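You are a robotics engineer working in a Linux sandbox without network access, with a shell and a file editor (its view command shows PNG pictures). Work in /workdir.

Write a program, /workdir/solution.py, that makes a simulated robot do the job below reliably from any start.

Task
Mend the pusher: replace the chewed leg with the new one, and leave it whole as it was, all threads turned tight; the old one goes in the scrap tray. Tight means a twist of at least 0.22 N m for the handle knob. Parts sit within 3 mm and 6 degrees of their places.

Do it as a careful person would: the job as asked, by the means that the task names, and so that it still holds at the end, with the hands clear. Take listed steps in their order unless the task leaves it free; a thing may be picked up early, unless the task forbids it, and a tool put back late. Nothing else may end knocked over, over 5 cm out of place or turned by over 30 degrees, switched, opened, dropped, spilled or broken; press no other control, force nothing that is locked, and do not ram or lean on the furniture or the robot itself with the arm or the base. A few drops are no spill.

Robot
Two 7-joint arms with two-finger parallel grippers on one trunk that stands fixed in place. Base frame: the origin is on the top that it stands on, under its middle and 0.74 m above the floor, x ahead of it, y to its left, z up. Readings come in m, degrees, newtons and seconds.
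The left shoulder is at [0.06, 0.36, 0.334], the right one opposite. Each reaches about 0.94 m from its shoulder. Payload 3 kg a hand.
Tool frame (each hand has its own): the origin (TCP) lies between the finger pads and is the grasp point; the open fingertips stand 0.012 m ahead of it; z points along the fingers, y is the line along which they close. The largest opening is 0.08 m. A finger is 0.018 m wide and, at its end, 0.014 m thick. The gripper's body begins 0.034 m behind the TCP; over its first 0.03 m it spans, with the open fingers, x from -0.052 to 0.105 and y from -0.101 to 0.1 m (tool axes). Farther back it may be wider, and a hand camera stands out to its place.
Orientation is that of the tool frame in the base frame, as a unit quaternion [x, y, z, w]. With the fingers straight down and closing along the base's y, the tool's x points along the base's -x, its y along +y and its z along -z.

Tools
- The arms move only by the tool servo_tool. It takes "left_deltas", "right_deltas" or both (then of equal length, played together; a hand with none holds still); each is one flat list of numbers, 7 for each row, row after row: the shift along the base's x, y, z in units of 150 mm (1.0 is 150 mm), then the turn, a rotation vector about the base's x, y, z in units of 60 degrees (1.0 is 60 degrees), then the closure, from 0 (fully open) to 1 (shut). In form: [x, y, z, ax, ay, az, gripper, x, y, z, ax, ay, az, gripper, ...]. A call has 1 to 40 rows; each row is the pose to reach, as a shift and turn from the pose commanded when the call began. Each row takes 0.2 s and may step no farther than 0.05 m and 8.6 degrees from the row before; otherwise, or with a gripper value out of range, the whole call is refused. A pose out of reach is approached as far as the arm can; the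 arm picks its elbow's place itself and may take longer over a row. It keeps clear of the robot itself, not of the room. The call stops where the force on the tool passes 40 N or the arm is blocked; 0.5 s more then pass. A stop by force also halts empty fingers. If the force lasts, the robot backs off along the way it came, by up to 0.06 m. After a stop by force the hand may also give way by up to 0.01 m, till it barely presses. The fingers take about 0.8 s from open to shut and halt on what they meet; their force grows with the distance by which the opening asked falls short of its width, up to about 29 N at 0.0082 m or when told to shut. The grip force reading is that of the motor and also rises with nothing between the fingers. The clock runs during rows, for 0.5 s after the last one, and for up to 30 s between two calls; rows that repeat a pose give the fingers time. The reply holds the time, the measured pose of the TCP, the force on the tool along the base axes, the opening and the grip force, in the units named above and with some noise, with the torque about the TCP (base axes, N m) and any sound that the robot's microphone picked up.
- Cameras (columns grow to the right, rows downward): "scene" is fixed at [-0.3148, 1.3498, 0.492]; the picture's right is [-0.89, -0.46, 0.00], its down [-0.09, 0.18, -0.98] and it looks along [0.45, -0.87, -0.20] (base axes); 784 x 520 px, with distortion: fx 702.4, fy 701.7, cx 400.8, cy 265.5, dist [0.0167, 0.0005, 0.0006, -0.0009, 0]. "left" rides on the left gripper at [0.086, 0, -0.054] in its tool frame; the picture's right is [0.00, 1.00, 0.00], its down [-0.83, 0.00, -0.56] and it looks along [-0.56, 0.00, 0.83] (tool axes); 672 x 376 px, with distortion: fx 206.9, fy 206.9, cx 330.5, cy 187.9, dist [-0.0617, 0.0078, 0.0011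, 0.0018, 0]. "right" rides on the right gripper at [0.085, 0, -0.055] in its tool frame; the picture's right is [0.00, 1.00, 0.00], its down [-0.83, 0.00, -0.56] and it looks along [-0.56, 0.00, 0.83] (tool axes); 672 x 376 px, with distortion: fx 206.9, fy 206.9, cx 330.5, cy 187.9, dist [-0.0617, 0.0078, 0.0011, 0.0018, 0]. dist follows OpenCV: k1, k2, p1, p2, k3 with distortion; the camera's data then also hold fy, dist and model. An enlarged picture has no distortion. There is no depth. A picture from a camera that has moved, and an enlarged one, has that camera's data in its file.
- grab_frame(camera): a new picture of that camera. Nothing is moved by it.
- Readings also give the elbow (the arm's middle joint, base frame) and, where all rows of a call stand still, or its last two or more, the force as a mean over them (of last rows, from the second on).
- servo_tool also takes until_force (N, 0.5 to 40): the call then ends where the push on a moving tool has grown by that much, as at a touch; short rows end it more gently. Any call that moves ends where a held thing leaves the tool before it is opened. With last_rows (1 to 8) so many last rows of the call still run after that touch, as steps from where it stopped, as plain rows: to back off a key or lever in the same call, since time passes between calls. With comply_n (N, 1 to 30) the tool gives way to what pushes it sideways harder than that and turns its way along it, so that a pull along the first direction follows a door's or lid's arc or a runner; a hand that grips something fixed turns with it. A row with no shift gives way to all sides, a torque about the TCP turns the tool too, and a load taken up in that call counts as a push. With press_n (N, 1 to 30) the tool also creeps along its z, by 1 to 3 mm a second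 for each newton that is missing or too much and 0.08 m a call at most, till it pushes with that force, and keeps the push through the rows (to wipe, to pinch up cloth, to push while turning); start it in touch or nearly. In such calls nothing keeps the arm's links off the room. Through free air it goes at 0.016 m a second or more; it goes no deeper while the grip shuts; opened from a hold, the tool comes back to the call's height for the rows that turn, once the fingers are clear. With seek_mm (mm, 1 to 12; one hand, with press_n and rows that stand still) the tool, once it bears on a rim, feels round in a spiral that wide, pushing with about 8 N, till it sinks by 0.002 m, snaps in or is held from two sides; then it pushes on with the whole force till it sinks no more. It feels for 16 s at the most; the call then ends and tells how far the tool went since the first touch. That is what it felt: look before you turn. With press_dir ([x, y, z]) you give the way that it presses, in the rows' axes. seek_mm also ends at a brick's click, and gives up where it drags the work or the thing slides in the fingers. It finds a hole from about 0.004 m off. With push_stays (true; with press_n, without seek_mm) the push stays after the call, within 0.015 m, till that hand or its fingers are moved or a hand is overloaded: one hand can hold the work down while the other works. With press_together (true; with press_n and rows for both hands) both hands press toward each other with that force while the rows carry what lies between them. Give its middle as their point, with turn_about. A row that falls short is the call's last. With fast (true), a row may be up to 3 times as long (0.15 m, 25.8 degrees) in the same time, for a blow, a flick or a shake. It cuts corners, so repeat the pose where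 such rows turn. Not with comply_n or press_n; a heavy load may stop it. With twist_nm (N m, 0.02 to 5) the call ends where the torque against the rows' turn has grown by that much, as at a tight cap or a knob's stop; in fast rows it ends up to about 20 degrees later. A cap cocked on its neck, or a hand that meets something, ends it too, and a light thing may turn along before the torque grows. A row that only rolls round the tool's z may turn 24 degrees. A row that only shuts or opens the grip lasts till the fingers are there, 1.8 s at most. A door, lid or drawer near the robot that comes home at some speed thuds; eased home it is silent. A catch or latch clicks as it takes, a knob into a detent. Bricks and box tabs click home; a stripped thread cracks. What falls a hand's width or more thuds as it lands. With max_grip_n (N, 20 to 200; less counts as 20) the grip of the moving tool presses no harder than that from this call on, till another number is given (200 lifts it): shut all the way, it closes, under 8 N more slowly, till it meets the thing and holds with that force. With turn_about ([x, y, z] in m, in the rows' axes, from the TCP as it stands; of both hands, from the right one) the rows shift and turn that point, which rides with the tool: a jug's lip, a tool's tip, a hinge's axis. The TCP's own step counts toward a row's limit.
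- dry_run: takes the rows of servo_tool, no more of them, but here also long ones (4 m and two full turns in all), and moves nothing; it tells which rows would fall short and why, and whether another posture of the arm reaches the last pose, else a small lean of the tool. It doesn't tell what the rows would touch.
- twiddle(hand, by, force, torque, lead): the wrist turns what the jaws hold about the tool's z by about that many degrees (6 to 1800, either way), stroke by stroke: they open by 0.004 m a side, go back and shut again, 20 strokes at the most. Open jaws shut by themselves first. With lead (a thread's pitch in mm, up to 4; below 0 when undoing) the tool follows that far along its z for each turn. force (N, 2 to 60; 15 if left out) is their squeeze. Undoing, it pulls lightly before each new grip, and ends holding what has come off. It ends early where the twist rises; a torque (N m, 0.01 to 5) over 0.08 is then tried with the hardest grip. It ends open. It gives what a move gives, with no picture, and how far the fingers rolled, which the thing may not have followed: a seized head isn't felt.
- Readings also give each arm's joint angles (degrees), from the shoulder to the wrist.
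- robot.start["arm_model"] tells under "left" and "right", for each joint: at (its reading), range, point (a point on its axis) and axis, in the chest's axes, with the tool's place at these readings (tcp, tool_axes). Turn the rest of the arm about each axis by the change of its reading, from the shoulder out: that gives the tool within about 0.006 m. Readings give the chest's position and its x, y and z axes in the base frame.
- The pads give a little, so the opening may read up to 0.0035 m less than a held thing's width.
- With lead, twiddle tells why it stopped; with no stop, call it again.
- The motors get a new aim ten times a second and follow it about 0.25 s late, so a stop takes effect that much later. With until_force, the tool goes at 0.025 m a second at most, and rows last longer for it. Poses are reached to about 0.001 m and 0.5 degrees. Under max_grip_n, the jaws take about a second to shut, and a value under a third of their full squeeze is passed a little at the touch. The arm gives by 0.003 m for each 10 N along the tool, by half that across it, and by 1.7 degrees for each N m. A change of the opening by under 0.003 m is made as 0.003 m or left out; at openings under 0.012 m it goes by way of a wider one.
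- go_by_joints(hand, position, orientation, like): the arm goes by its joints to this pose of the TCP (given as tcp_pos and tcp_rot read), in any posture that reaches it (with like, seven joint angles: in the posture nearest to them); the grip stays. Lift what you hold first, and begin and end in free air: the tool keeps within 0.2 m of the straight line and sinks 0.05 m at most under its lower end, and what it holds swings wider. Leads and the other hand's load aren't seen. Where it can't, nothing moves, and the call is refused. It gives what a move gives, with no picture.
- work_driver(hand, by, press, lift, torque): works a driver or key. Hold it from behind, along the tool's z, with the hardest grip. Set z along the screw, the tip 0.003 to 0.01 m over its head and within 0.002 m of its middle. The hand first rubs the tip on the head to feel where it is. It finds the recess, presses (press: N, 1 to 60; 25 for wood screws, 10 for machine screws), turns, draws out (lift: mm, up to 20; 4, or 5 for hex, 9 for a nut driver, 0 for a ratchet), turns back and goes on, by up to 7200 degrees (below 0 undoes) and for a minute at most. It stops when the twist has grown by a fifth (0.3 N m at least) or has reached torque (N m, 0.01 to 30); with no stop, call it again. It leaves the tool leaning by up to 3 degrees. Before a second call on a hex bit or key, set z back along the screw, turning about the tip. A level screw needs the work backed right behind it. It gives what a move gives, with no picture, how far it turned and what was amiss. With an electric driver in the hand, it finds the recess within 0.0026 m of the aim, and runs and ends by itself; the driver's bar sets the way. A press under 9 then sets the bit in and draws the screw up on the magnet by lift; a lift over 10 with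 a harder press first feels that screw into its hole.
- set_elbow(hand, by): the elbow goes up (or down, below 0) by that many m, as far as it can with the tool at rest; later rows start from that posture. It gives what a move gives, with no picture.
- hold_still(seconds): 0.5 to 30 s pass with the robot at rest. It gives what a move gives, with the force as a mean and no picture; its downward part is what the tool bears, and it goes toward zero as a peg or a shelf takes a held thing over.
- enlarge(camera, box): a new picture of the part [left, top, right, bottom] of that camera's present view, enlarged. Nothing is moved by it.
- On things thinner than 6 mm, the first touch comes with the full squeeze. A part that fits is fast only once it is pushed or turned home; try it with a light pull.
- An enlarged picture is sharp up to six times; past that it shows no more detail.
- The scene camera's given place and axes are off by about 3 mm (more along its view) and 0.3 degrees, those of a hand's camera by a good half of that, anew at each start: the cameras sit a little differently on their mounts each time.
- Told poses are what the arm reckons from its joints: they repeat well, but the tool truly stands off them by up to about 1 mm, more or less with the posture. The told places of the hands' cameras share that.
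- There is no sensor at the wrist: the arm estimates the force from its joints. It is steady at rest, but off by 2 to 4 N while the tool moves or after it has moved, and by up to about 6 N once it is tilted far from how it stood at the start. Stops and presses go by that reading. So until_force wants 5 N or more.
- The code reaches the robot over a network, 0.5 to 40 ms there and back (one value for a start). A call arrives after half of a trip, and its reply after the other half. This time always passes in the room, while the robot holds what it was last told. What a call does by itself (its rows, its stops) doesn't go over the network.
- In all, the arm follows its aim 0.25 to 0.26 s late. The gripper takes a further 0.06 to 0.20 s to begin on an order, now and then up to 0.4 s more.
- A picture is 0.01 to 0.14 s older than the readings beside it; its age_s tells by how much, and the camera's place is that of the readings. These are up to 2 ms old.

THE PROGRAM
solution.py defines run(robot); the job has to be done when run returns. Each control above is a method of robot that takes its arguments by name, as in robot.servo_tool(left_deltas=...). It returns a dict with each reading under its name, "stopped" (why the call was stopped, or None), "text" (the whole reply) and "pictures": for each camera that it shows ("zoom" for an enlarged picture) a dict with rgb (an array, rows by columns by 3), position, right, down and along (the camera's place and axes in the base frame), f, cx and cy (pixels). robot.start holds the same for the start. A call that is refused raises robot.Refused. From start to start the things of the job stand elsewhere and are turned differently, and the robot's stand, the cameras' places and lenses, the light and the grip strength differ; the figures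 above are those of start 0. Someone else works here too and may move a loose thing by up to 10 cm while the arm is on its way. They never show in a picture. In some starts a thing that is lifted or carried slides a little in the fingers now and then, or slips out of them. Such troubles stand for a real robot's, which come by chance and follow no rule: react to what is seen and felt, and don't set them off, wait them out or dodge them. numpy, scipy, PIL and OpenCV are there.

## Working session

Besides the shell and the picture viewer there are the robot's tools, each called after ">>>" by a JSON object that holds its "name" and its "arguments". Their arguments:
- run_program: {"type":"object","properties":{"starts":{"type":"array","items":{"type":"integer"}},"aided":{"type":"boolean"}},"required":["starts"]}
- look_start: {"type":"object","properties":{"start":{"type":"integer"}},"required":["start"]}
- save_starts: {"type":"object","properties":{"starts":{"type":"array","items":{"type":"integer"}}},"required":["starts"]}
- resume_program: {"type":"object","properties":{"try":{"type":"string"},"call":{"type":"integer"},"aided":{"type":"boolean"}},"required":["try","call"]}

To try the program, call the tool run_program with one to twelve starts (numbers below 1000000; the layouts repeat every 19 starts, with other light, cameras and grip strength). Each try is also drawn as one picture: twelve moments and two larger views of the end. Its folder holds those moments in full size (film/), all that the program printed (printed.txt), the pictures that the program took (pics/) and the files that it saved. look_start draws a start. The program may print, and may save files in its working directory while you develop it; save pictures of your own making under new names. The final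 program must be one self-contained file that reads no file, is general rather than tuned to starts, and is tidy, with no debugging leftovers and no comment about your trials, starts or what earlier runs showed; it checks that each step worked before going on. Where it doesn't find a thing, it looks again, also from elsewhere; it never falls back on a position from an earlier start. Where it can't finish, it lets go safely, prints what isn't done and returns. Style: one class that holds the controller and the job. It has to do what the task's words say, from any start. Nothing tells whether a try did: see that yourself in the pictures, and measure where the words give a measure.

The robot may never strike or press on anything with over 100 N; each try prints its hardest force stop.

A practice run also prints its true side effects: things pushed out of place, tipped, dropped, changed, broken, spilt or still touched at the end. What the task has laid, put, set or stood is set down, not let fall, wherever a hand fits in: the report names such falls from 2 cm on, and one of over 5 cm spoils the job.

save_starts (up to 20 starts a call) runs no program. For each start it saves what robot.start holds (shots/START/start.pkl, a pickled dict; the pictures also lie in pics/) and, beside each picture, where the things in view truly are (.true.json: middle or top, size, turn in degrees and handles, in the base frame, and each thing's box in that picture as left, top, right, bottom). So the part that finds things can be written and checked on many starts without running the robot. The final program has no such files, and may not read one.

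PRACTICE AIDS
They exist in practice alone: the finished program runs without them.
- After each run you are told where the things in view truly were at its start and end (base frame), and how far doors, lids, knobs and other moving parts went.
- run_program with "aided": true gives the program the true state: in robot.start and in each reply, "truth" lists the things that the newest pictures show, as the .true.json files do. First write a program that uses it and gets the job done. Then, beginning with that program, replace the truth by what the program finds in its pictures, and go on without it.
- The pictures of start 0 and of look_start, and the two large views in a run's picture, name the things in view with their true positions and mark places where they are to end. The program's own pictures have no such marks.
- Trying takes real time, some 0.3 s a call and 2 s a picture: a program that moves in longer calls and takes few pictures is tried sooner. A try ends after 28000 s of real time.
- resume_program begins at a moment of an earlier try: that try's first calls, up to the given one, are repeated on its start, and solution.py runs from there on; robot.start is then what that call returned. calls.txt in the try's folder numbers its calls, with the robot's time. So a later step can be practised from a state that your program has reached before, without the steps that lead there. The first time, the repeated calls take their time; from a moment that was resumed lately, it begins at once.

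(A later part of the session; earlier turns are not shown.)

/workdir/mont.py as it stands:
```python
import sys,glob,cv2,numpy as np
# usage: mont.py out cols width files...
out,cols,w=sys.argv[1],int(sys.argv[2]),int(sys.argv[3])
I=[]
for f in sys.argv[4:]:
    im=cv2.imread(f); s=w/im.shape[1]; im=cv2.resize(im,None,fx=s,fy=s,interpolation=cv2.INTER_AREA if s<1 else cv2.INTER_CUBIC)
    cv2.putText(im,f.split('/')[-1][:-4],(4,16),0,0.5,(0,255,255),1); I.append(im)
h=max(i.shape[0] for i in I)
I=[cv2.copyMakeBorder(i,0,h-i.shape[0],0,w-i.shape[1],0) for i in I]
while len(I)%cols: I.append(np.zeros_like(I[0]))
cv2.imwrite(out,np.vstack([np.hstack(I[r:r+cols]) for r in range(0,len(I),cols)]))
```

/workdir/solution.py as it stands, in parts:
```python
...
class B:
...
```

View /workdir/tmp/m.png

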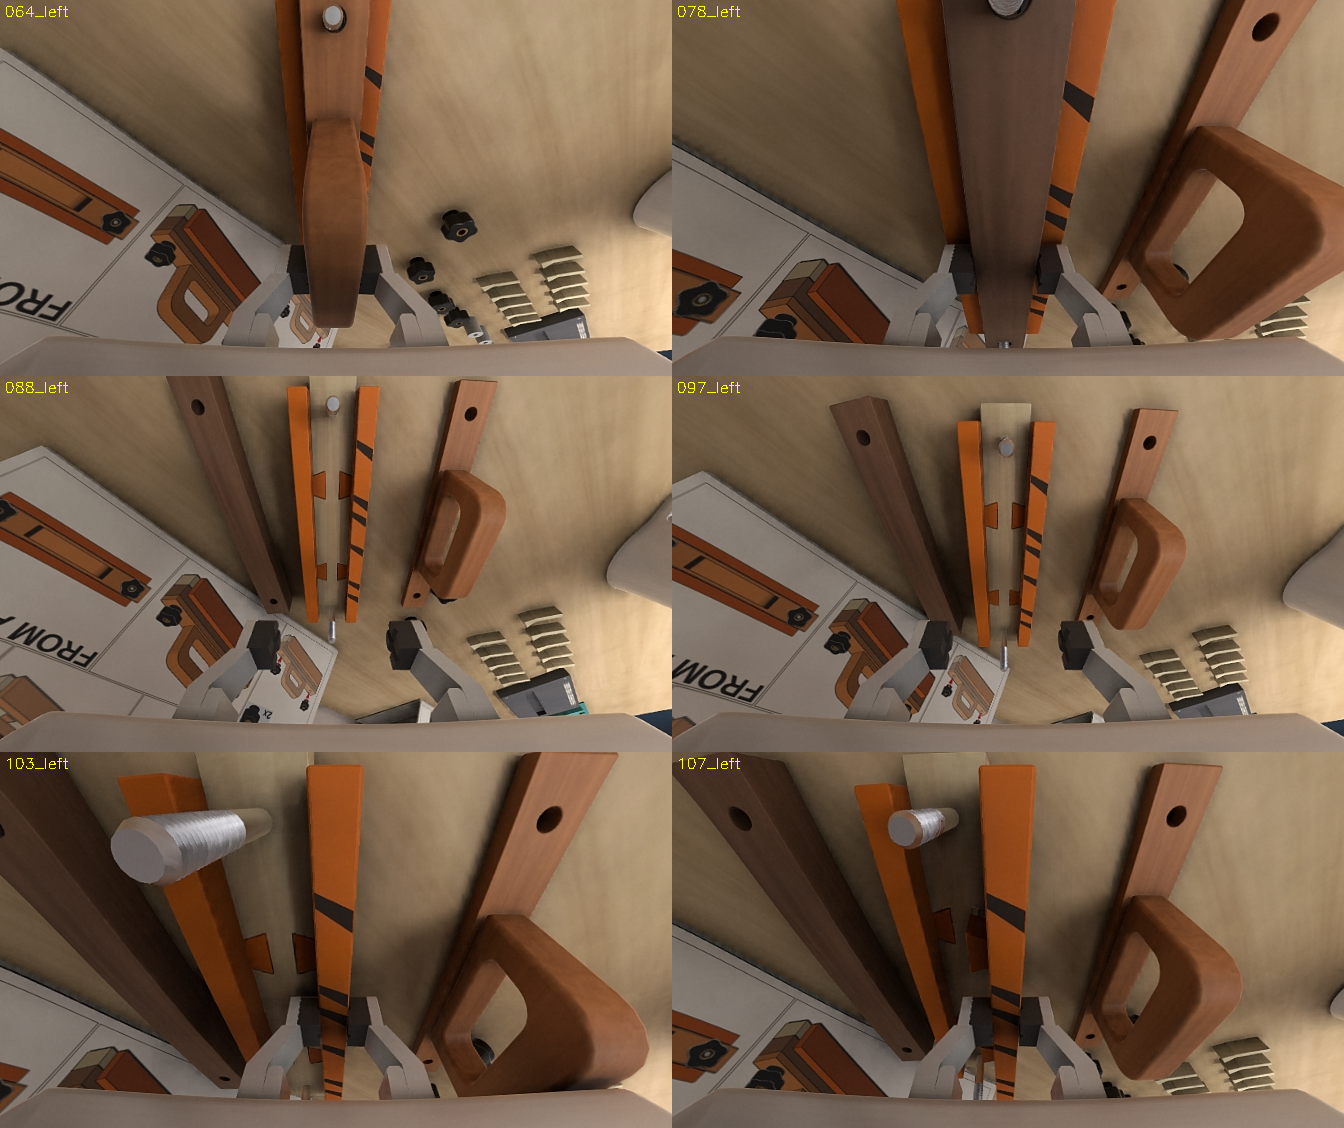

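```bash
cd /workdir && python - <<'E'
import pickle,numpy as np
from scipy.spatial.transform import Rotation as Rot
np.set_printoptions(precision=4,suppress=True,linewidth=200)
for s in range(19):
    d=pickle.load(open(f'shots/{s}/start.pkl','rb'))
    o=[]
    for h in('left','right'):
        p=d['pictures'][h]; R=Rot.from_quat(d[h+'_tcp_rot']).as_matrix()
        o.append((R.T@(np.array(p['position'])-d[h+'_tcp_pos']),R.T@np.array(p['along']),p['f'],p.get('model'),np.array(p['dist'])[:2]))
    print(s,*o[0],'|',o[1][0],o[1][2],p['rgb'].shape)
print(d.keys()); print(d['arm_model']['left'])
E
python mont.py tmp/m.png 5 330 shots/{0,1,2,3,4,5,6,7,8,9,10,11,12,13,14,15,16,17,18}/pics/000_scene.png; cat e3.py | head -40
```

```text
0 [ 0.0865  0.0007 -0.0544] [-0.5617 -0.0001  0.8274] 206.9 radial [-0.0617  0.0078] | [ 0.085  -0.0006 -0.0545] 206.9 (376, 672, 3)
1 [ 0.0852  0.0004 -0.0549] [-0.5633 -0.0011  0.8263] 206.9 radial [-0.0617  0.0078] | [ 0.0853 -0.0003 -0.0547] 206.9 (376, 672, 3)
2 [ 0.0849 -0.0003 -0.0551] [-0.562   0.0005  0.8271] 206.9 radial [-0.0617  0.0078] | [ 0.0854  0.0001 -0.0543] 206.9 (376, 672, 3)
3 [ 0.0853 -0.0007 -0.055 ] [-0.5615 -0.0018  0.8275] 206.9 radial [-0.0617  0.0078] | [ 0.0845  0.0004 -0.0544] 206.9 (376, 672, 3)
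4 [ 0.0855 -0.0008 -0.0549] [-0.563   0.0009  0.8264] 206.9 radial [-0.0617  0.0078] | [ 0.0846  0.0005 -0.0546] 206.9 (376, 672, 3)
5 [ 0.0846  0.0005 -0.0549] [-0.564  -0.0006  0.8257] 206.9 radial [-0.0617  0.0078] | [ 0.0855 -0.0002 -0.0544] 206.9 (376, 672, 3)
6 [ 0.0858 -0.0002 -0.0547] [-0.5619  0.0019  0.8272] 206.9 radial [-0.0617  0.0078] | [ 0.0846  0.0002 -0.0545] 206.9 (376, 672, 3)
7 [ 0.0847 -0.0007 -0.0548] [-0.5626 -0.0014  0.8268] 206.9 radial [-0.0617  0.0078] | [ 0.0852  0.0004 -0.0546] 206.9 (376, 672, 3)
8 [ 0.0854 -0.001  -0.0548] [-0.5626 -0.0016  0.8267] 206.9 radial [-0.0617  0.0078] | [ 0.0851  0.0004 -0.0546] 206.9 (376, 672, 3)
9 [ 0.0855  0.0004 -0.055 ] [-0.562  -0.0006  0.8272] 206.9 radial [-0.0617  0.0078] | [ 0.0848 -0.0004 -0.0546] 206.9 (376, 672, 3)
10 [ 0.0858 -0.0005 -0.0553] [-0.5631 -0.0016  0.8263] 206.9 radial [-0.0617  0.0078] | [ 0.0846  0.0001 -0.0545] 206.9 (376, 672, 3)
11 [ 0.0843 -0.0005 -0.0551] [-0.5636 -0.0014  0.8261] 206.9 radial [-0.0617  0.0078] | [ 0.085   0.0002 -0.0546] 206.9 (376, 672, 3)
12 [ 0.0849 -0.0008 -0.0547] [-0.5619  0.0008  0.8273] 206.9 radial [-0.0617  0.0078] | [ 0.0853  0.0004 -0.0546] 206.9 (376, 672, 3)
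13 [ 0.084  -0.0005 -0.0548] [-0.5638  0.0006  0.826 ] 206.9 radial [-0.0617  0.0078] | [ 0.0853  0.0004 -0.0544] 206.9 (376, 672, 3)
14 [ 0.0846  0.0002 -0.0546] [-0.5621  0.0004  0.8271] 206.9 radial [-0.0617  0.0078] | [ 0.0857 -0.0003 -0.0544] 206.9 (376, 672, 3)
15 [ 0.086  -0.0007 -0.0549] [-0.5615  0.0002  0.8275] 206.9 radial [-0.0617  0.0078] | [ 0.0844  0.0001 -0.0546] 206.9 (376, 672, 3)
16 [ 0.0842  0.0005 -0.0551] [-0.5618  0.0012  0.8273] 206.9 radial [-0.0617  0.0078] | [ 0.0855 -0.0001 -0.0544] 206.9 (376, 672, 3)
17 [ 0.085   0.0008 -0.0549] [-0.5626  0.0004  0.8268] 206.9 radial [-0.0617  0.0078] | [ 0.0853 -0.0002 -0.0542] 206.9 (376, 672, 3)
18 [ 0.085   0.0009 -0.0548] [-0.5628 -0.0001  0.8267] 206.9 radial [-0.0617  0.0078] | [ 0.085  -0.0007 -0.0543] 206.9 (376, 672, 3)
dict_keys(['stopped', 'text', 'time_s', 'left_tcp_pos', 'left_tcp_rot', 'left_contact_force', 'left_ft_torque', 'left_finger_gap', 'left_grip_force', 'left_joint angles', 'left_elbow', 'right_tcp_pos', 'right_tcp_rot', 'right_contact_force', 'right_ft_torque', 'right_finger_gap', 'right_grip_force', 'right_joint angles', 'right_elbow', 'chest position', 'chest axes', 'pictures', 'arm_model'])
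{'at': [-14.14, -18.02, 0.38, 139.91, 0.11, 58.19, -13.79], 'range': [[-164.0, 164.0], [-99.0, 99.0], [-164.0, 164.0], [6.0, 174.0], [-164.0, 164.0], [-33.0, 179.0], [-209.0, 119.0]], 'point': [[0.06, 0.36, 0.0], [0.06, 0.36, 0.0], [-0.0348, 0.3361, 0.3005], [0.0414, 0.3548, 0.3261], [0.4004, 0.4431, 0.1932], [0.4004, 0.4431, 0.1932], [0.4856, 0.4641, 0.0861]], 'axis': [[0.0, 0.0, -1.0], [-0.2442, 0.9697, 0.0], [0.2999, 0.0755, -0.951], [-0.2382, 0.9712, 0.002], [-0.8243, -0.2033, 0.5284], [-0.2392, 0.971, 0.0004], [0.0015, 0.0, 1.0]], 'slides': [False, False, False, False, False, False, False], 'tcp': [0.4855, 0.4641, -0.0139], 'tool_axes': [[-1.0, -0.0008, 0.0015], [-0.0008, 1.0, 0.0], [-0.0015, 0.0, -1.0]]}
def stroke(b,h,ang,dz,back=True,**k):
    n=int(np.ceil(abs(ang)/24)); rows=[0,0,0,0,0,0,1]
    for i in range(1,n+1): rows+=[0,0,0,0,0,ang*i/n/60,1]
    rows+=[0,0,0,0,0,ang/60,1]
    if back:
        rows+=[0,0,0,0,0,ang/60,0.42]
        for i in range(n-1,-1,-1): rows+=[0,0,0,0,0,ang*i/n/60,0.42]
        rows+=[0,0,dz/0.15,0,0,0,0.42]
    b.grip[h]=0.42 if back else 1
    return b.call('servo_tool',**{h+'_deltas':[float(x) for x in rows]},**k)
def run(robot):
    b=B(robot); h='left'
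    c=np.array([0.363,0.052,0]); a=np.radians(-132); u=np.array([np.cos(a),np.sin(a),0]); v=np.array([-u[1],u[0],0])
    b.rel('right',(0,-0.15,0.0))
    for k,spot in((c-0.098*u,[0.38,0.25,0]),(c+0.098*u,[0.31,0.2,0])):
        b.move(h,k+[0,0,0.16],g=0.35)
        q=b.last['left_joint angles'][6]
        b.rel(h,rv=(0,0,-190-q),ang=24); b.show(h,'wound')
        p,R=b.pose(h); R=down(np.degrees(np.arctan2(R[1,0],R[0,0])))
        b.move(h,k+[0,0,0.0975],R); b.show(h,'at')
        for i in range(7):
            stroke(b,h,288,0.001); b.show(h,'s%d'%i)
        b.tell()
        stroke(b,h,288,0.001,back=False); b.show(h,'last')
        b.rel(h,(0,0,0.015),step=0.005); b.show(h,'lift')
        b.tell()
        b.rel(h,(0,0,0.02))
        b.move(h,np.array(spot)+[0,0,0.14],down(200))
        b.move(h,np.array(spot)+[0,0,0.045],down(200))
        b.rel(h,(0,0,-0.02),step=0.002,until_force=6); b.show(h,'down')
        b.rel(h,g=0.3); b.rel(h,(0,0,0.13))
    b.move(h,c+[0,0,0.18],down(228),g=0.3)
    b.move(h,c+[0,0,0.12],down(228)); b.rel(h,g=1); b.show(h,'handle')
    robot.grab_frame(camera=h)
    b.rel(h,(0,0,0.03),step=0.005); b.show(h,'up')
    robot.grab_frame(camera=h)
    robot.enlarge(camera='scene',box=[300,280,560,460])
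    s=c-0.11*v
    b.move(h,s+[0,0,0.15],down(228)); b.move(h,s+[0,0,0.075],down(228))
    b.rel(h,(0,0,-0.02),step=0.002,until_force=6); b.show(h,'down')
```

View /workdir/tmp/m.png

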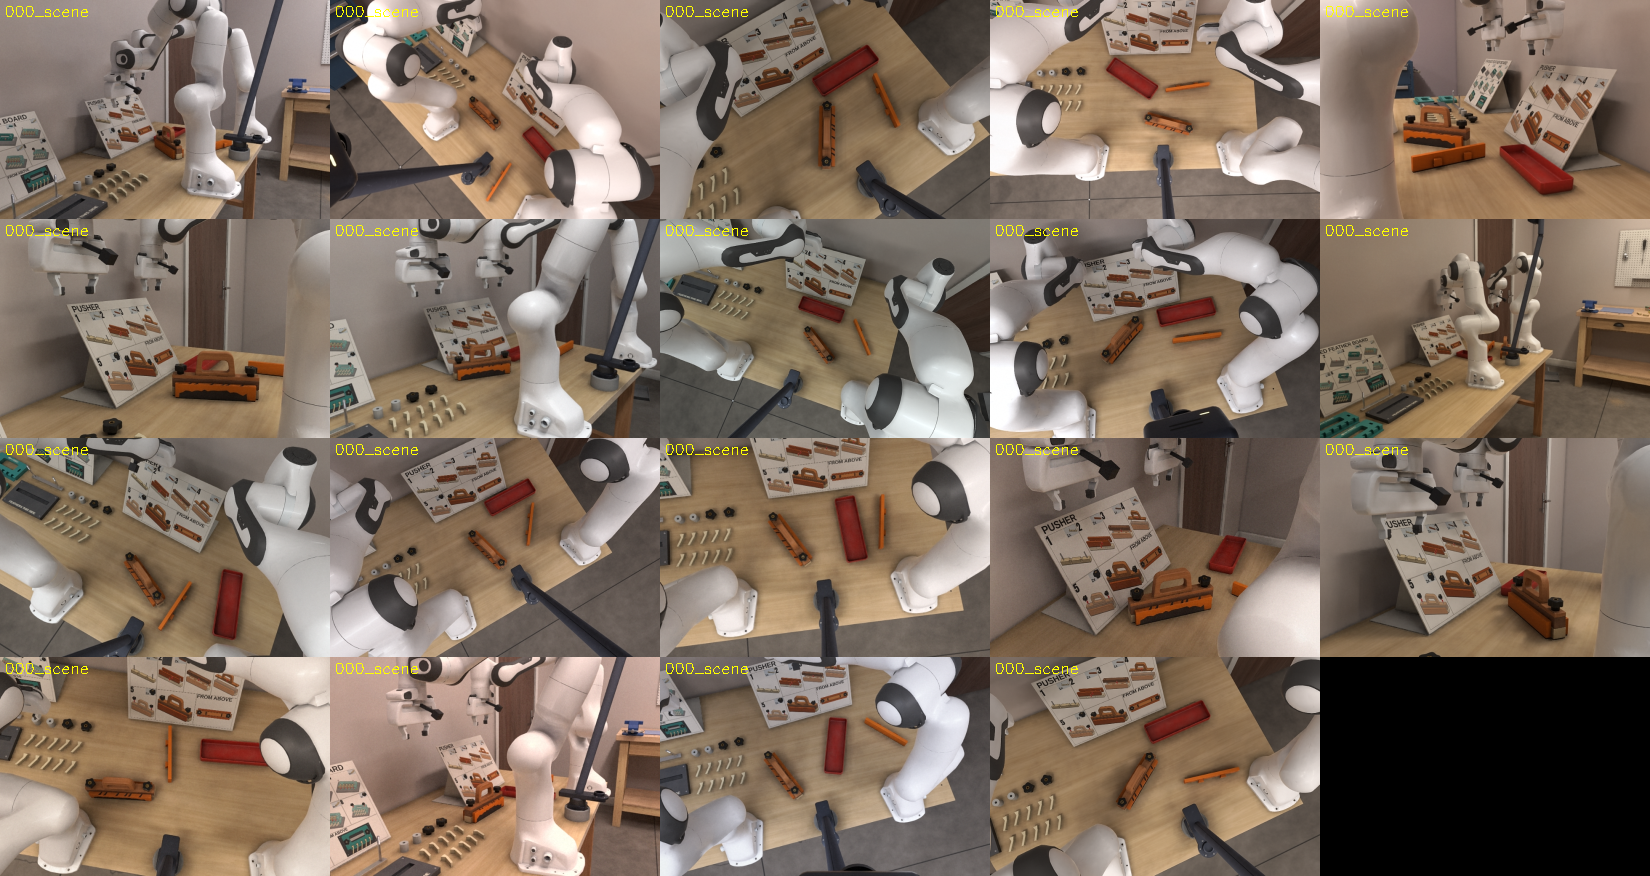

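```bash
cd /workdir && cat > col.py <<'E'
import numpy as np, cv2, pickle
from scipy.spatial.transform import Rotation
HANDS=('left','right'); SIDE={'left':1,'right':-1}
DOWN=np.diag([1.,-1.,-1.,1.])
def frame(x=0.,y=0.,z=0.,yaw=0.):
    c,s=np.cos(np.radians(yaw)),np.sin(np.radians(yaw))
    return np.array([[c,-s,0,x],[s,c,0,y],[0,0,1,z],[0,0,0,1.]])
def heading(p): return np.degrees(np.arctan2(p[1,0],p[0,0]))
def wrap(a,low=-180.): return (a-low)%360+low
class M:
    def __init__(s,robot):
        s.robot=robot; s.state=robot.start; s.aim={h:s.tool(h) for h in HANDS}; s.closure={h:0. for h in HANDS}
        s.base={h:np.array(robot.start['arm_model'][h]['point'][0][:2]) for h in HANDS}; s.log=[]
    def tool(s,h):
        T=np.eye(4); T[:3,:3]=Rotation.from_quat(s.state[h+'_tcp_rot']).as_matrix(); T[:3,3]=s.state[h+'_tcp_pos']; return T
    def bearing(s,h,xy):
        d=s.base[h]-xy[:2]; return np.degrees(np.arctan2(d[1],d[0]))
    def wrist(s,h,P): return wrap(SIDE[h]*(heading(P)-s.bearing(h,P[:2,3])),-225)
    def line(s,h,A,B,step=0.045):
        t=np.linspace(0,1,300)[:,None]; p=A[:3,3]+t*(B[:3,3]-A[:3,3])
        d=p[:,:2]-s.base[h]; r=np.linalg.norm(d,axis=1,keepdims=True)
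        p[:,:2]=s.base[h]+d*np.maximum(1,min(0.3,r[0,0],r[-1,0])/r)
        w=s.wrist(h,A)+t[:,0]*(s.wrist(h,B)-s.wrist(h,A))
        yaw=np.unwrap([s.bearing(h,q) for q in p],period=360)+SIDE[h]*w
        roll=np.linalg.norm(B[:3,3]-A[:3,3])<1e-6
        cost=np.r_[0,np.cumsum(np.maximum(np.linalg.norm(np.diff(p,axis=0),axis=1)/step,np.abs(np.diff(yaw))/(23 if roll else 8)))]+t[:,0]*1e-6
        n=max(1,int(np.ceil(cost[-1]))); at=np.linspace(0,cost[-1],n+1)[1:]
        return [frame(*[np.interp(a,cost,c) for c in (*p.T,yaw)])@DOWN for a in at]
    def rows(s,h,poses,g):
        out=[]; last=np.zeros(3); A=s.aim[h]
        for P in poses:
            rv=Rotation.from_matrix(P[:3,:3]@A[:3,:3].T).as_rotvec(degrees=True); a=np.linalg.norm(rv)
            if a>1e-6: rv=min((rv,rv*(a-360)/a),key=lambda v:np.linalg.norm(v-last))
            last=rv; out+=[*(P[:3,3]-A[:3,3])/0.15,*rv/60,g]
        return {h+'_deltas':[float(v) for v in out]}
    def follow(s,h,poses,**k):
        for i in range(0,len(poses),40):
            c=poses[i:i+40]; s.state=s.robot.servo_tool(**s.rows(h,c,s.closure[h]),**k)
            T=s.tool(h); e=T[:3,3]-c[-1][:3,3]
            if s.state['stopped'] or np.linalg.norm(e)>0.003:
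                s.aim[h]=T
                if 'until_force' not in k: print('STOP',h,np.round(c[-1][:3,3],3),np.round(e,3),s.state['stopped'],s.state[h+'_joint angles'])
                return False
            s.aim[h]=c[-1]
        return True
    def go(s,h,x,y,z,yaw,**k):
        return s.follow(h,s.line(h,s.aim[h],frame(x,y,z,yaw)@DOWN,k.pop('step',0.045)),**k)
    def up(s,h,z,**k): return s.go(h,*s.aim[h][:2,3],z,heading(s.aim[h]),**k)
    def park(s,h):
        s.up(h,max(0.3,s.aim[h][2,3])); xy=s.base[h]+[0.22,SIDE[h]*0.31]; s.go(h,*xy,0.42,s.bearing(h,xy)-SIDE[h]*45)
    def shot(s,h,tag,box=None):
        r=s.robot.enlarge(camera=h,box=box) if box else s.robot.grab_frame(camera=h)
        p=dict(r['pictures']['zoom' if box else h]); p.update(tag=tag,hand=h,tool=s.tool(h),gap=s.state[h+'_finger_gap'],truth=r.get('truth'),q=s.state[h+'_joint angles'])
        s.log.append(p); return r
def run(robot):
    m=M(robot); T={}
    for h in HANDS: m.up(h,0.38)
    for h in sorted(HANDS,key=lambda h:SIDE[h]*m.aim[h][1,3]): m.go(h,0.36,SIDE[h]*0.19,0.36,180)
    for h in HANDS:
        for yaw in (180,SIDE[h]*90,0):
            m.go(h,0.36,SIDE[h]*0.19,0.36,yaw); r=m.shot(h,'survey')
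            for t in r['truth']: T[t['name']+('_new' if t['name']=='leg' and False else ''),tuple(t.get('centre',()))]=t
    g=lambda n:[t for k,t in T.items() if k[0]==n]
    sole=g('pusher sole')[-1]; c=np.array(sole['centre'][:2]); yaw=sole['yaw']
    leg=max(g('leg'),key=lambda t:np.linalg.norm(t['centre'][:2]-c))
    def arm(xy): return min(HANDS,key=lambda h:abs(np.linalg.norm(xy-m.base[h])-0.5))
    def ok(h,xy,y): return -195<m.wrist(h,frame(*xy,0,y))<95
    h=arm(c); o=[x for x in HANDS if x!=h][0]; m.park(o)
    m.go(h,*c,0.3,m.bearing(h,c)-SIDE[h]*165)
    for w in (-165,-45,70):
        m.go(h,*c,0.2,m.bearing(h,c)+SIDE[h]*w); m.shot(h,'cal')
    u=np.array([np.cos(np.radians(yaw)),np.sin(np.radians(yaw))])
    for sg in(-1,1):
        k=c+sg*0.098*u; y=yaw+(180 if sg<0 else 0)
        if ok(h,k,y) and np.linalg.norm(k-m.base[h])>0.28:
            m.go(h,*k,0.2,y); m.go(h,*k,0.13,y); m.shot(h,'knob'); m.up(h,0.2)
    k=np.array(leg['centre'][:2]); h2=arm(k)
    if h2!=h: m.park(h)
    else: m.up(h,0.25)
    y=leg['yaw'] if ok(h2,k,leg['yaw']) else leg['yaw']+180
    if k[0]>0.1 and 0.28<np.linalg.norm(k-m.base[h2])<0.76:
        m.go(h2,*k,0.25,y); m.go(h2,*k,0.14,y); m.shot(h2,'leg')
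    print('t',m.state['time_s'])
    for p in m.log: p['rgb']=cv2.imencode('.png',np.ascontiguousarray(p['rgb']))[1]
    pickle.dump(m.log,open('log.pkl','wb'))
E
cp col.py solution.py
```

```text
(no output)
```

>>> {"name": "run_program", "arguments": {"starts": [19,20,21,22], "aided": true}}

```text
start 19: the program ran to its end; ended at 42 s after 34 calls; force stops 0; side effects: none; picture: runs/016_start19/film.png
truly, at the start (base frame, m): pusher sole middle [0.34, 0.081, 0.039], turned -37.0 degrees; leg middle [0.125, -0.07, 0.022], turned 67.0 degrees; leg middle [0.35, 0.095, 0.022], turned 143.0 degrees; riser middle [0.34, 0.081, 0.041], turned -37.0 degrees; pusher handle middle [0.34, 0.081, 0.092], turned -37.0 degrees; handle knob middle [0.262, 0.139, 0.076], turned -37.0 degrees; handle knob middle [0.419, 0.021, 0.076], turned -37.0 degrees; chewed leg middle [0.329, 0.067, 0.022], turned -37.0 degrees; scrap top [0.455, -0.17, 0.004], turned -90.0 degrees; pusher leaflet middle [0.621, 0.083, 0.133], turned -92.0 degrees; clamp knob middle [0.45, 0.402, 0.013], turned -70.0 degrees; scrap tray middle [0.455, -0.17, 0.015], turned -90.0 degrees; clamp knob middle [0.45, 0.477, 0.013], turned -90.0 degrees; spacer middle [0.445, 0.545, 0.014], turned -90.0 degrees
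truly, at the end (base frame, m): pusher sole middle [0.34, 0.081, 0.039], turned -37.0 degrees; leg middle [0.125, -0.07, 0.022], turned 67.0 degrees; leg middle [0.35, 0.095, 0.022], turned 143.0 degrees; riser middle [0.34, 0.081, 0.041], turned -37.0 degrees; pusher handle middle [0.34, 0.081, 0.092], turned -37.0 degrees; handle knob middle [0.262, 0.139, 0.076], turned -37.0 degrees; handle knob middle [0.419, 0.021, 0.076], turned -37.0 degrees; chewed leg middle [0.329, 0.067, 0.022], turned -37.0 degrees; scrap top [0.455, -0.17, 0.004], turned -90.0 degrees; scrap tray middle [0.455, -0.17, 0.015], turned -90.0 degrees
t 42.1

start 20: the program ran to its end; ended at 38 s after 35 calls; force stops 0; side effects: none; picture: runs/016_start20/film.png
truly, at the start (base frame, m): pusher sole middle [0.229, 0.21, 0.039], turned -91.0 degrees; leg middle [0.013, -0.114, 0.022], turned 10.0 degrees; leg middle [0.246, 0.21, 0.022], turned 89.0 degrees; riser middle [0.229, 0.21, 0.041], turned -91.0 degrees; pusher handle middle [0.229, 0.21, 0.092], turned -91.0 degrees; handle knob middle [0.231, 0.307, 0.076], turned -91.0 degrees; handle knob middle [0.226, 0.111, 0.076], turned -91.0 degrees; chewed leg middle [0.211, 0.21, 0.022], turned -91.0 degrees; pusher leaflet middle [0.51, 0.03, 0.133], turned -90.0 degrees; clamp knob middle [0.35, 0.527, 0.013], turned -90.0 degrees; clamp knob middle [0.35, 0.452, 0.013], turned -70.0 degrees; spacer middle [0.345, 0.595, 0.014], turned -90.0 degrees; feather middle [0.259, 0.516, 0.008], turned -93.0 degrees; feather middle [0.258, 0.468, 0.008], turned -90.0 degrees; feather middle [0.258, 0.561, 0.008], turned -89.0 degrees; spacer middle [0.345, 0.655, 0.014], turned -90.0 degrees
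truly, at the end (base frame, m): pusher sole middle [0.229, 0.21, 0.039], turned -91.0 degrees; leg middle [0.013, -0.114, 0.022], turned 10.0 degrees; leg middle [0.246, 0.21, 0.022], turned 89.0 degrees; riser middle [0.229, 0.21, 0.041], turned -91.0 degrees; pusher handle middle [0.229, 0.21, 0.092], turned -91.0 degrees; handle knob middle [0.231, 0.307, 0.076], turned -91.0 degrees; handle knob middle [0.226, 0.111, 0.076], turned -91.0 degrees; chewed leg middle [0.211, 0.21, 0.022], turned -91.0 degrees; scrap top [0.312, -0.176, 0.004], turned -98.0 degrees; spacer middle [0.345, 0.655, 0.014], turned -90.0 degrees; feather middle [0.258, 0.655, 0.008], turned -88.0 degrees; feather middle [0.259, 0.609, 0.008], turned -92.0 degrees; spacer middle [0.345, 0.595, 0.014], turned -90.0 degrees; feather middle [0.176, 0.657, 0.008], turned -93.0 degrees; feather middle [0.258, 0.561, 0.008], turned -89.0 degrees; feather middle [0.175, 0.609, 0.008], turned -90.0 degrees
STOP right [0.229 0.21  0.3  ] [ 0.009 -0.03   0.004] None [106.5, 6.2, -35.7, 116.4, 4.2, 58.5, -166.9]
STOP right [0.229 0.21  0.2  ] [ 0.009 -0.03   0.104] None [106.5, 6.2, -35.6, 116.4, 4.1, 58.6, -166.9]
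STOP right [0.229 0.21  0.2  ] [ 0.009 -0.029  0.103] None [106.5, 6.4, -35.6, 116.3, 4.3, 58.5, -165.4]
STOP right [0.229 0.21  0.2  ] [ 0.009 -0.029  0.102] None [106.4, 6.5, -35.6, 116.4, 4.3, 58.4, -163.4]
STOP right [0.231 0.308 0.2  ] [ 0.007 -0.127  0.102] None [106.4, 6.5, -35.6, 116.4, 4.3, 58.4, -163.5]
STOP right [0.231 0.308 0.13 ] [ 0.007 -0.127  0.172] None [106.4, 6.5, -35.6, 116.4, 4.3, 58.4, -163.5]
t 38.3

start 21: the program ran to its end; ended at 47 s after 34 calls; force stops 0; side effects: none; picture: runs/016_start21/film.png
truly, at the start (base frame, m): pusher sole middle [0.226, 0.037, 0.039], turned -34.0 degrees; leg middle [0.219, -0.221, 0.022], turned -13.0 degrees; leg middle [0.236, 0.052, 0.022], turned 146.0 degrees; riser middle [0.226, 0.037, 0.041], turned -34.0 degrees; pusher handle middle [0.226, 0.037, 0.092], turned -34.0 degrees; handle knob middle [0.146, 0.092, 0.076], turned -34.0 degrees; handle knob middle [0.308, -0.018, 0.076], turned -34.0 degrees; chewed leg middle [0.216, 0.023, 0.022], turned -34.0 degrees; scrap top [0.405, -0.17, 0.004], turned -90.0 degrees; pusher leaflet middle [0.571, 0.06, 0.133], turned -89.0 degrees; scrap tray middle [0.405, -0.17, 0.015], turned -90.0 degrees; clamp knob middle [0.4, 0.402, 0.013], turned -70.0 degrees
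truly, at the end (base frame, m): pusher sole middle [0.226, 0.037, 0.039], turned -34.0 degrees; leg middle [0.219, -0.221, 0.022], turned -13.0 degrees; riser middle [0.226, 0.037, 0.041], turned -34.0 degrees; pusher handle middle [0.226, 0.037, 0.092], turned -34.0 degrees; handle knob middle [0.146, 0.092, 0.076], turned -34.0 degrees; handle knob middle [0.308, -0.018, 0.076], turned -34.0 degrees; chewed leg middle [0.216, 0.023, 0.022], turned -34.0 degrees; scrap top [0.405, -0.17, 0.004], turned -90.0 degrees; scrap tray middle [0.405, -0.17, 0.015], turned -90.0 degrees; pusher leaflet middle [0.571, 0.06, 0.133], turned -89.0 degrees
t 46.9

start 22: the program ran to its end; ended at 36 s after 33 calls; force stops 0; side effects: none; picture: runs/016_start22/film.png
truly, at the start (base frame, m): pusher sole middle [0.172, -0.029, 0.039], turned -106.0 degrees; leg middle [0.358, -0.132, 0.022], turned -83.0 degrees; leg middle [0.189, -0.034, 0.022], turned 74.0 degrees; riser middle [0.172, -0.029, 0.041], turned -106.0 degrees; pusher handle middle [0.172, -0.029, 0.092], turned -106.0 degrees; handle knob middle [0.199, 0.064, 0.076], turned -106.0 degrees; handle knob middle [0.144, -0.124, 0.076], turned -106.0 degrees; chewed leg middle [0.155, -0.024, 0.022], turned -106.0 degrees; scrap top [0.406, 0.144, 0.004], turned 54.0 degrees; pusher leaflet middle [0.634, 0.05, 0.133], turned -90.0 degrees; scrap tray middle [0.406, 0.144, 0.015], turned 54.0 degrees; clamp knob middle [0.45, 0.402, 0.013], turned -70.0 degrees; clamp knob middle [0.45, 0.477, 0.013], turned -90.0 degrees; feather middle [0.358, 0.418, 0.008], turned -90.0 degrees; feather middle [0.359, 0.466, 0.008], turned -93.0 degrees; spacer middle [0.445, 0.545, 0.014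], turned -90.0 degrees
truly, at the end (base frame, m): pusher sole middle [0.172, -0.029, 0.039], turned -106.0 degrees; leg middle [0.358, -0.132, 0.022], turned -83.0 degrees; leg middle [0.189, -0.034, 0.022], turned 74.0 degrees; riser middle [0.172, -0.029, 0.041], turned -106.0 degrees; pusher handle middle [0.172, -0.029, 0.092], turned -106.0 degrees; handle knob middle [0.199, 0.064, 0.076], turned -106.0 degrees; handle knob middle [0.144, -0.124, 0.076], turned -106.0 degrees; chewed leg middle [0.155, -0.024, 0.022], turned -106.0 degrees; scrap tray middle [0.406, 0.144, 0.015], turned 54.0 degrees; pusher leaflet middle [0.634, 0.05, 0.133], turned -90.0 degrees
t 35.8
```

```bash
cd /workdir && ls runs/016_start19 runs/016_start19/pics | grep -v json | tr '\n' ' ' && python mont.py tmp/m.png 3 560 $(ls runs/016_start19/pics/*.png | grep -v 000_)
```

```text
runs/016_start19: calls.txt film film.png log.pkl pics printed.txt solution.py  runs/016_start19/pics: 000_left.png 000_right.png 000_scene.png 007_left.png 009_left.png 011_left.png 013_right.png 016_right.png 018_right.png 024_right.png 026_right.png 029_right.png 033_right.png 041_left.png 
```

View /workdir/tmp/m.png

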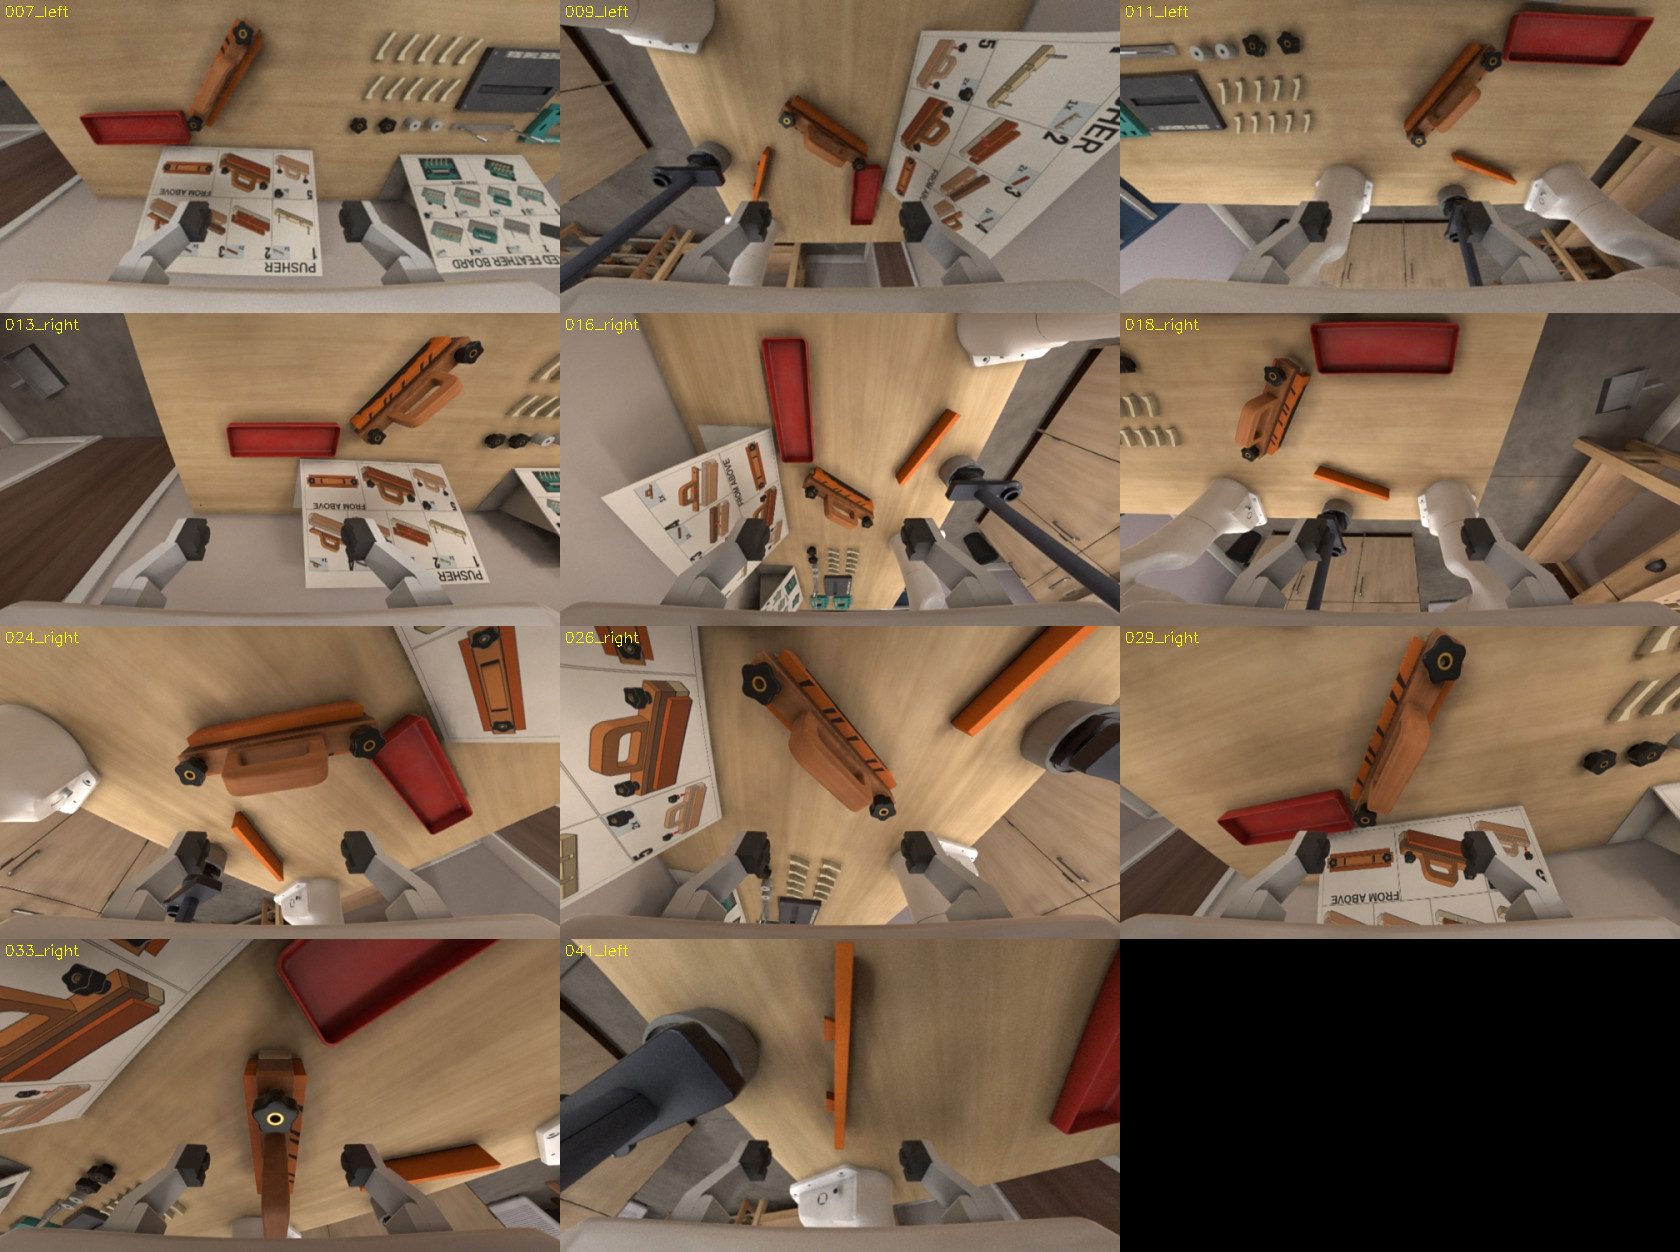

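```bash
cd /workdir
python - <<'E'
s=open('/workdir/col.py').read()
s=s.replace("xy=s.base[h]+[0.22,SIDE[h]*0.31]","xy=s.base[h]+[0.1,SIDE[h]*0.37]")
s=s.replace("abs(np.linalg.norm(xy-m.base[h])-0.5))","(lambda r:abs(r-0.4)+(r<0.3))(np.linalg.norm(xy-m.base[h])))")
s=s.replace("m.go(h,*k,0.2,y); m.go(h,*k,0.13,y); m.shot(h,'knob');","m.go(h,*k,0.2,y); m.go(h,*k,0.13,y); m.shot(h,'knob'); m.shot(h,'knobzoom',[270,170,390,260]);")
s=s.replace("print('STOP',h,np.round(c[-1][:3,3],3),np.round(e,3),s.state['stopped'],s.state[h+'_joint angles'])","print('STOP',h,np.round(c[-1][:3,3],2),np.round(e,2))")
open('/workdir/col.py','w').write(s)
E
cp col.py solution.py
```

```text
(no output)
```

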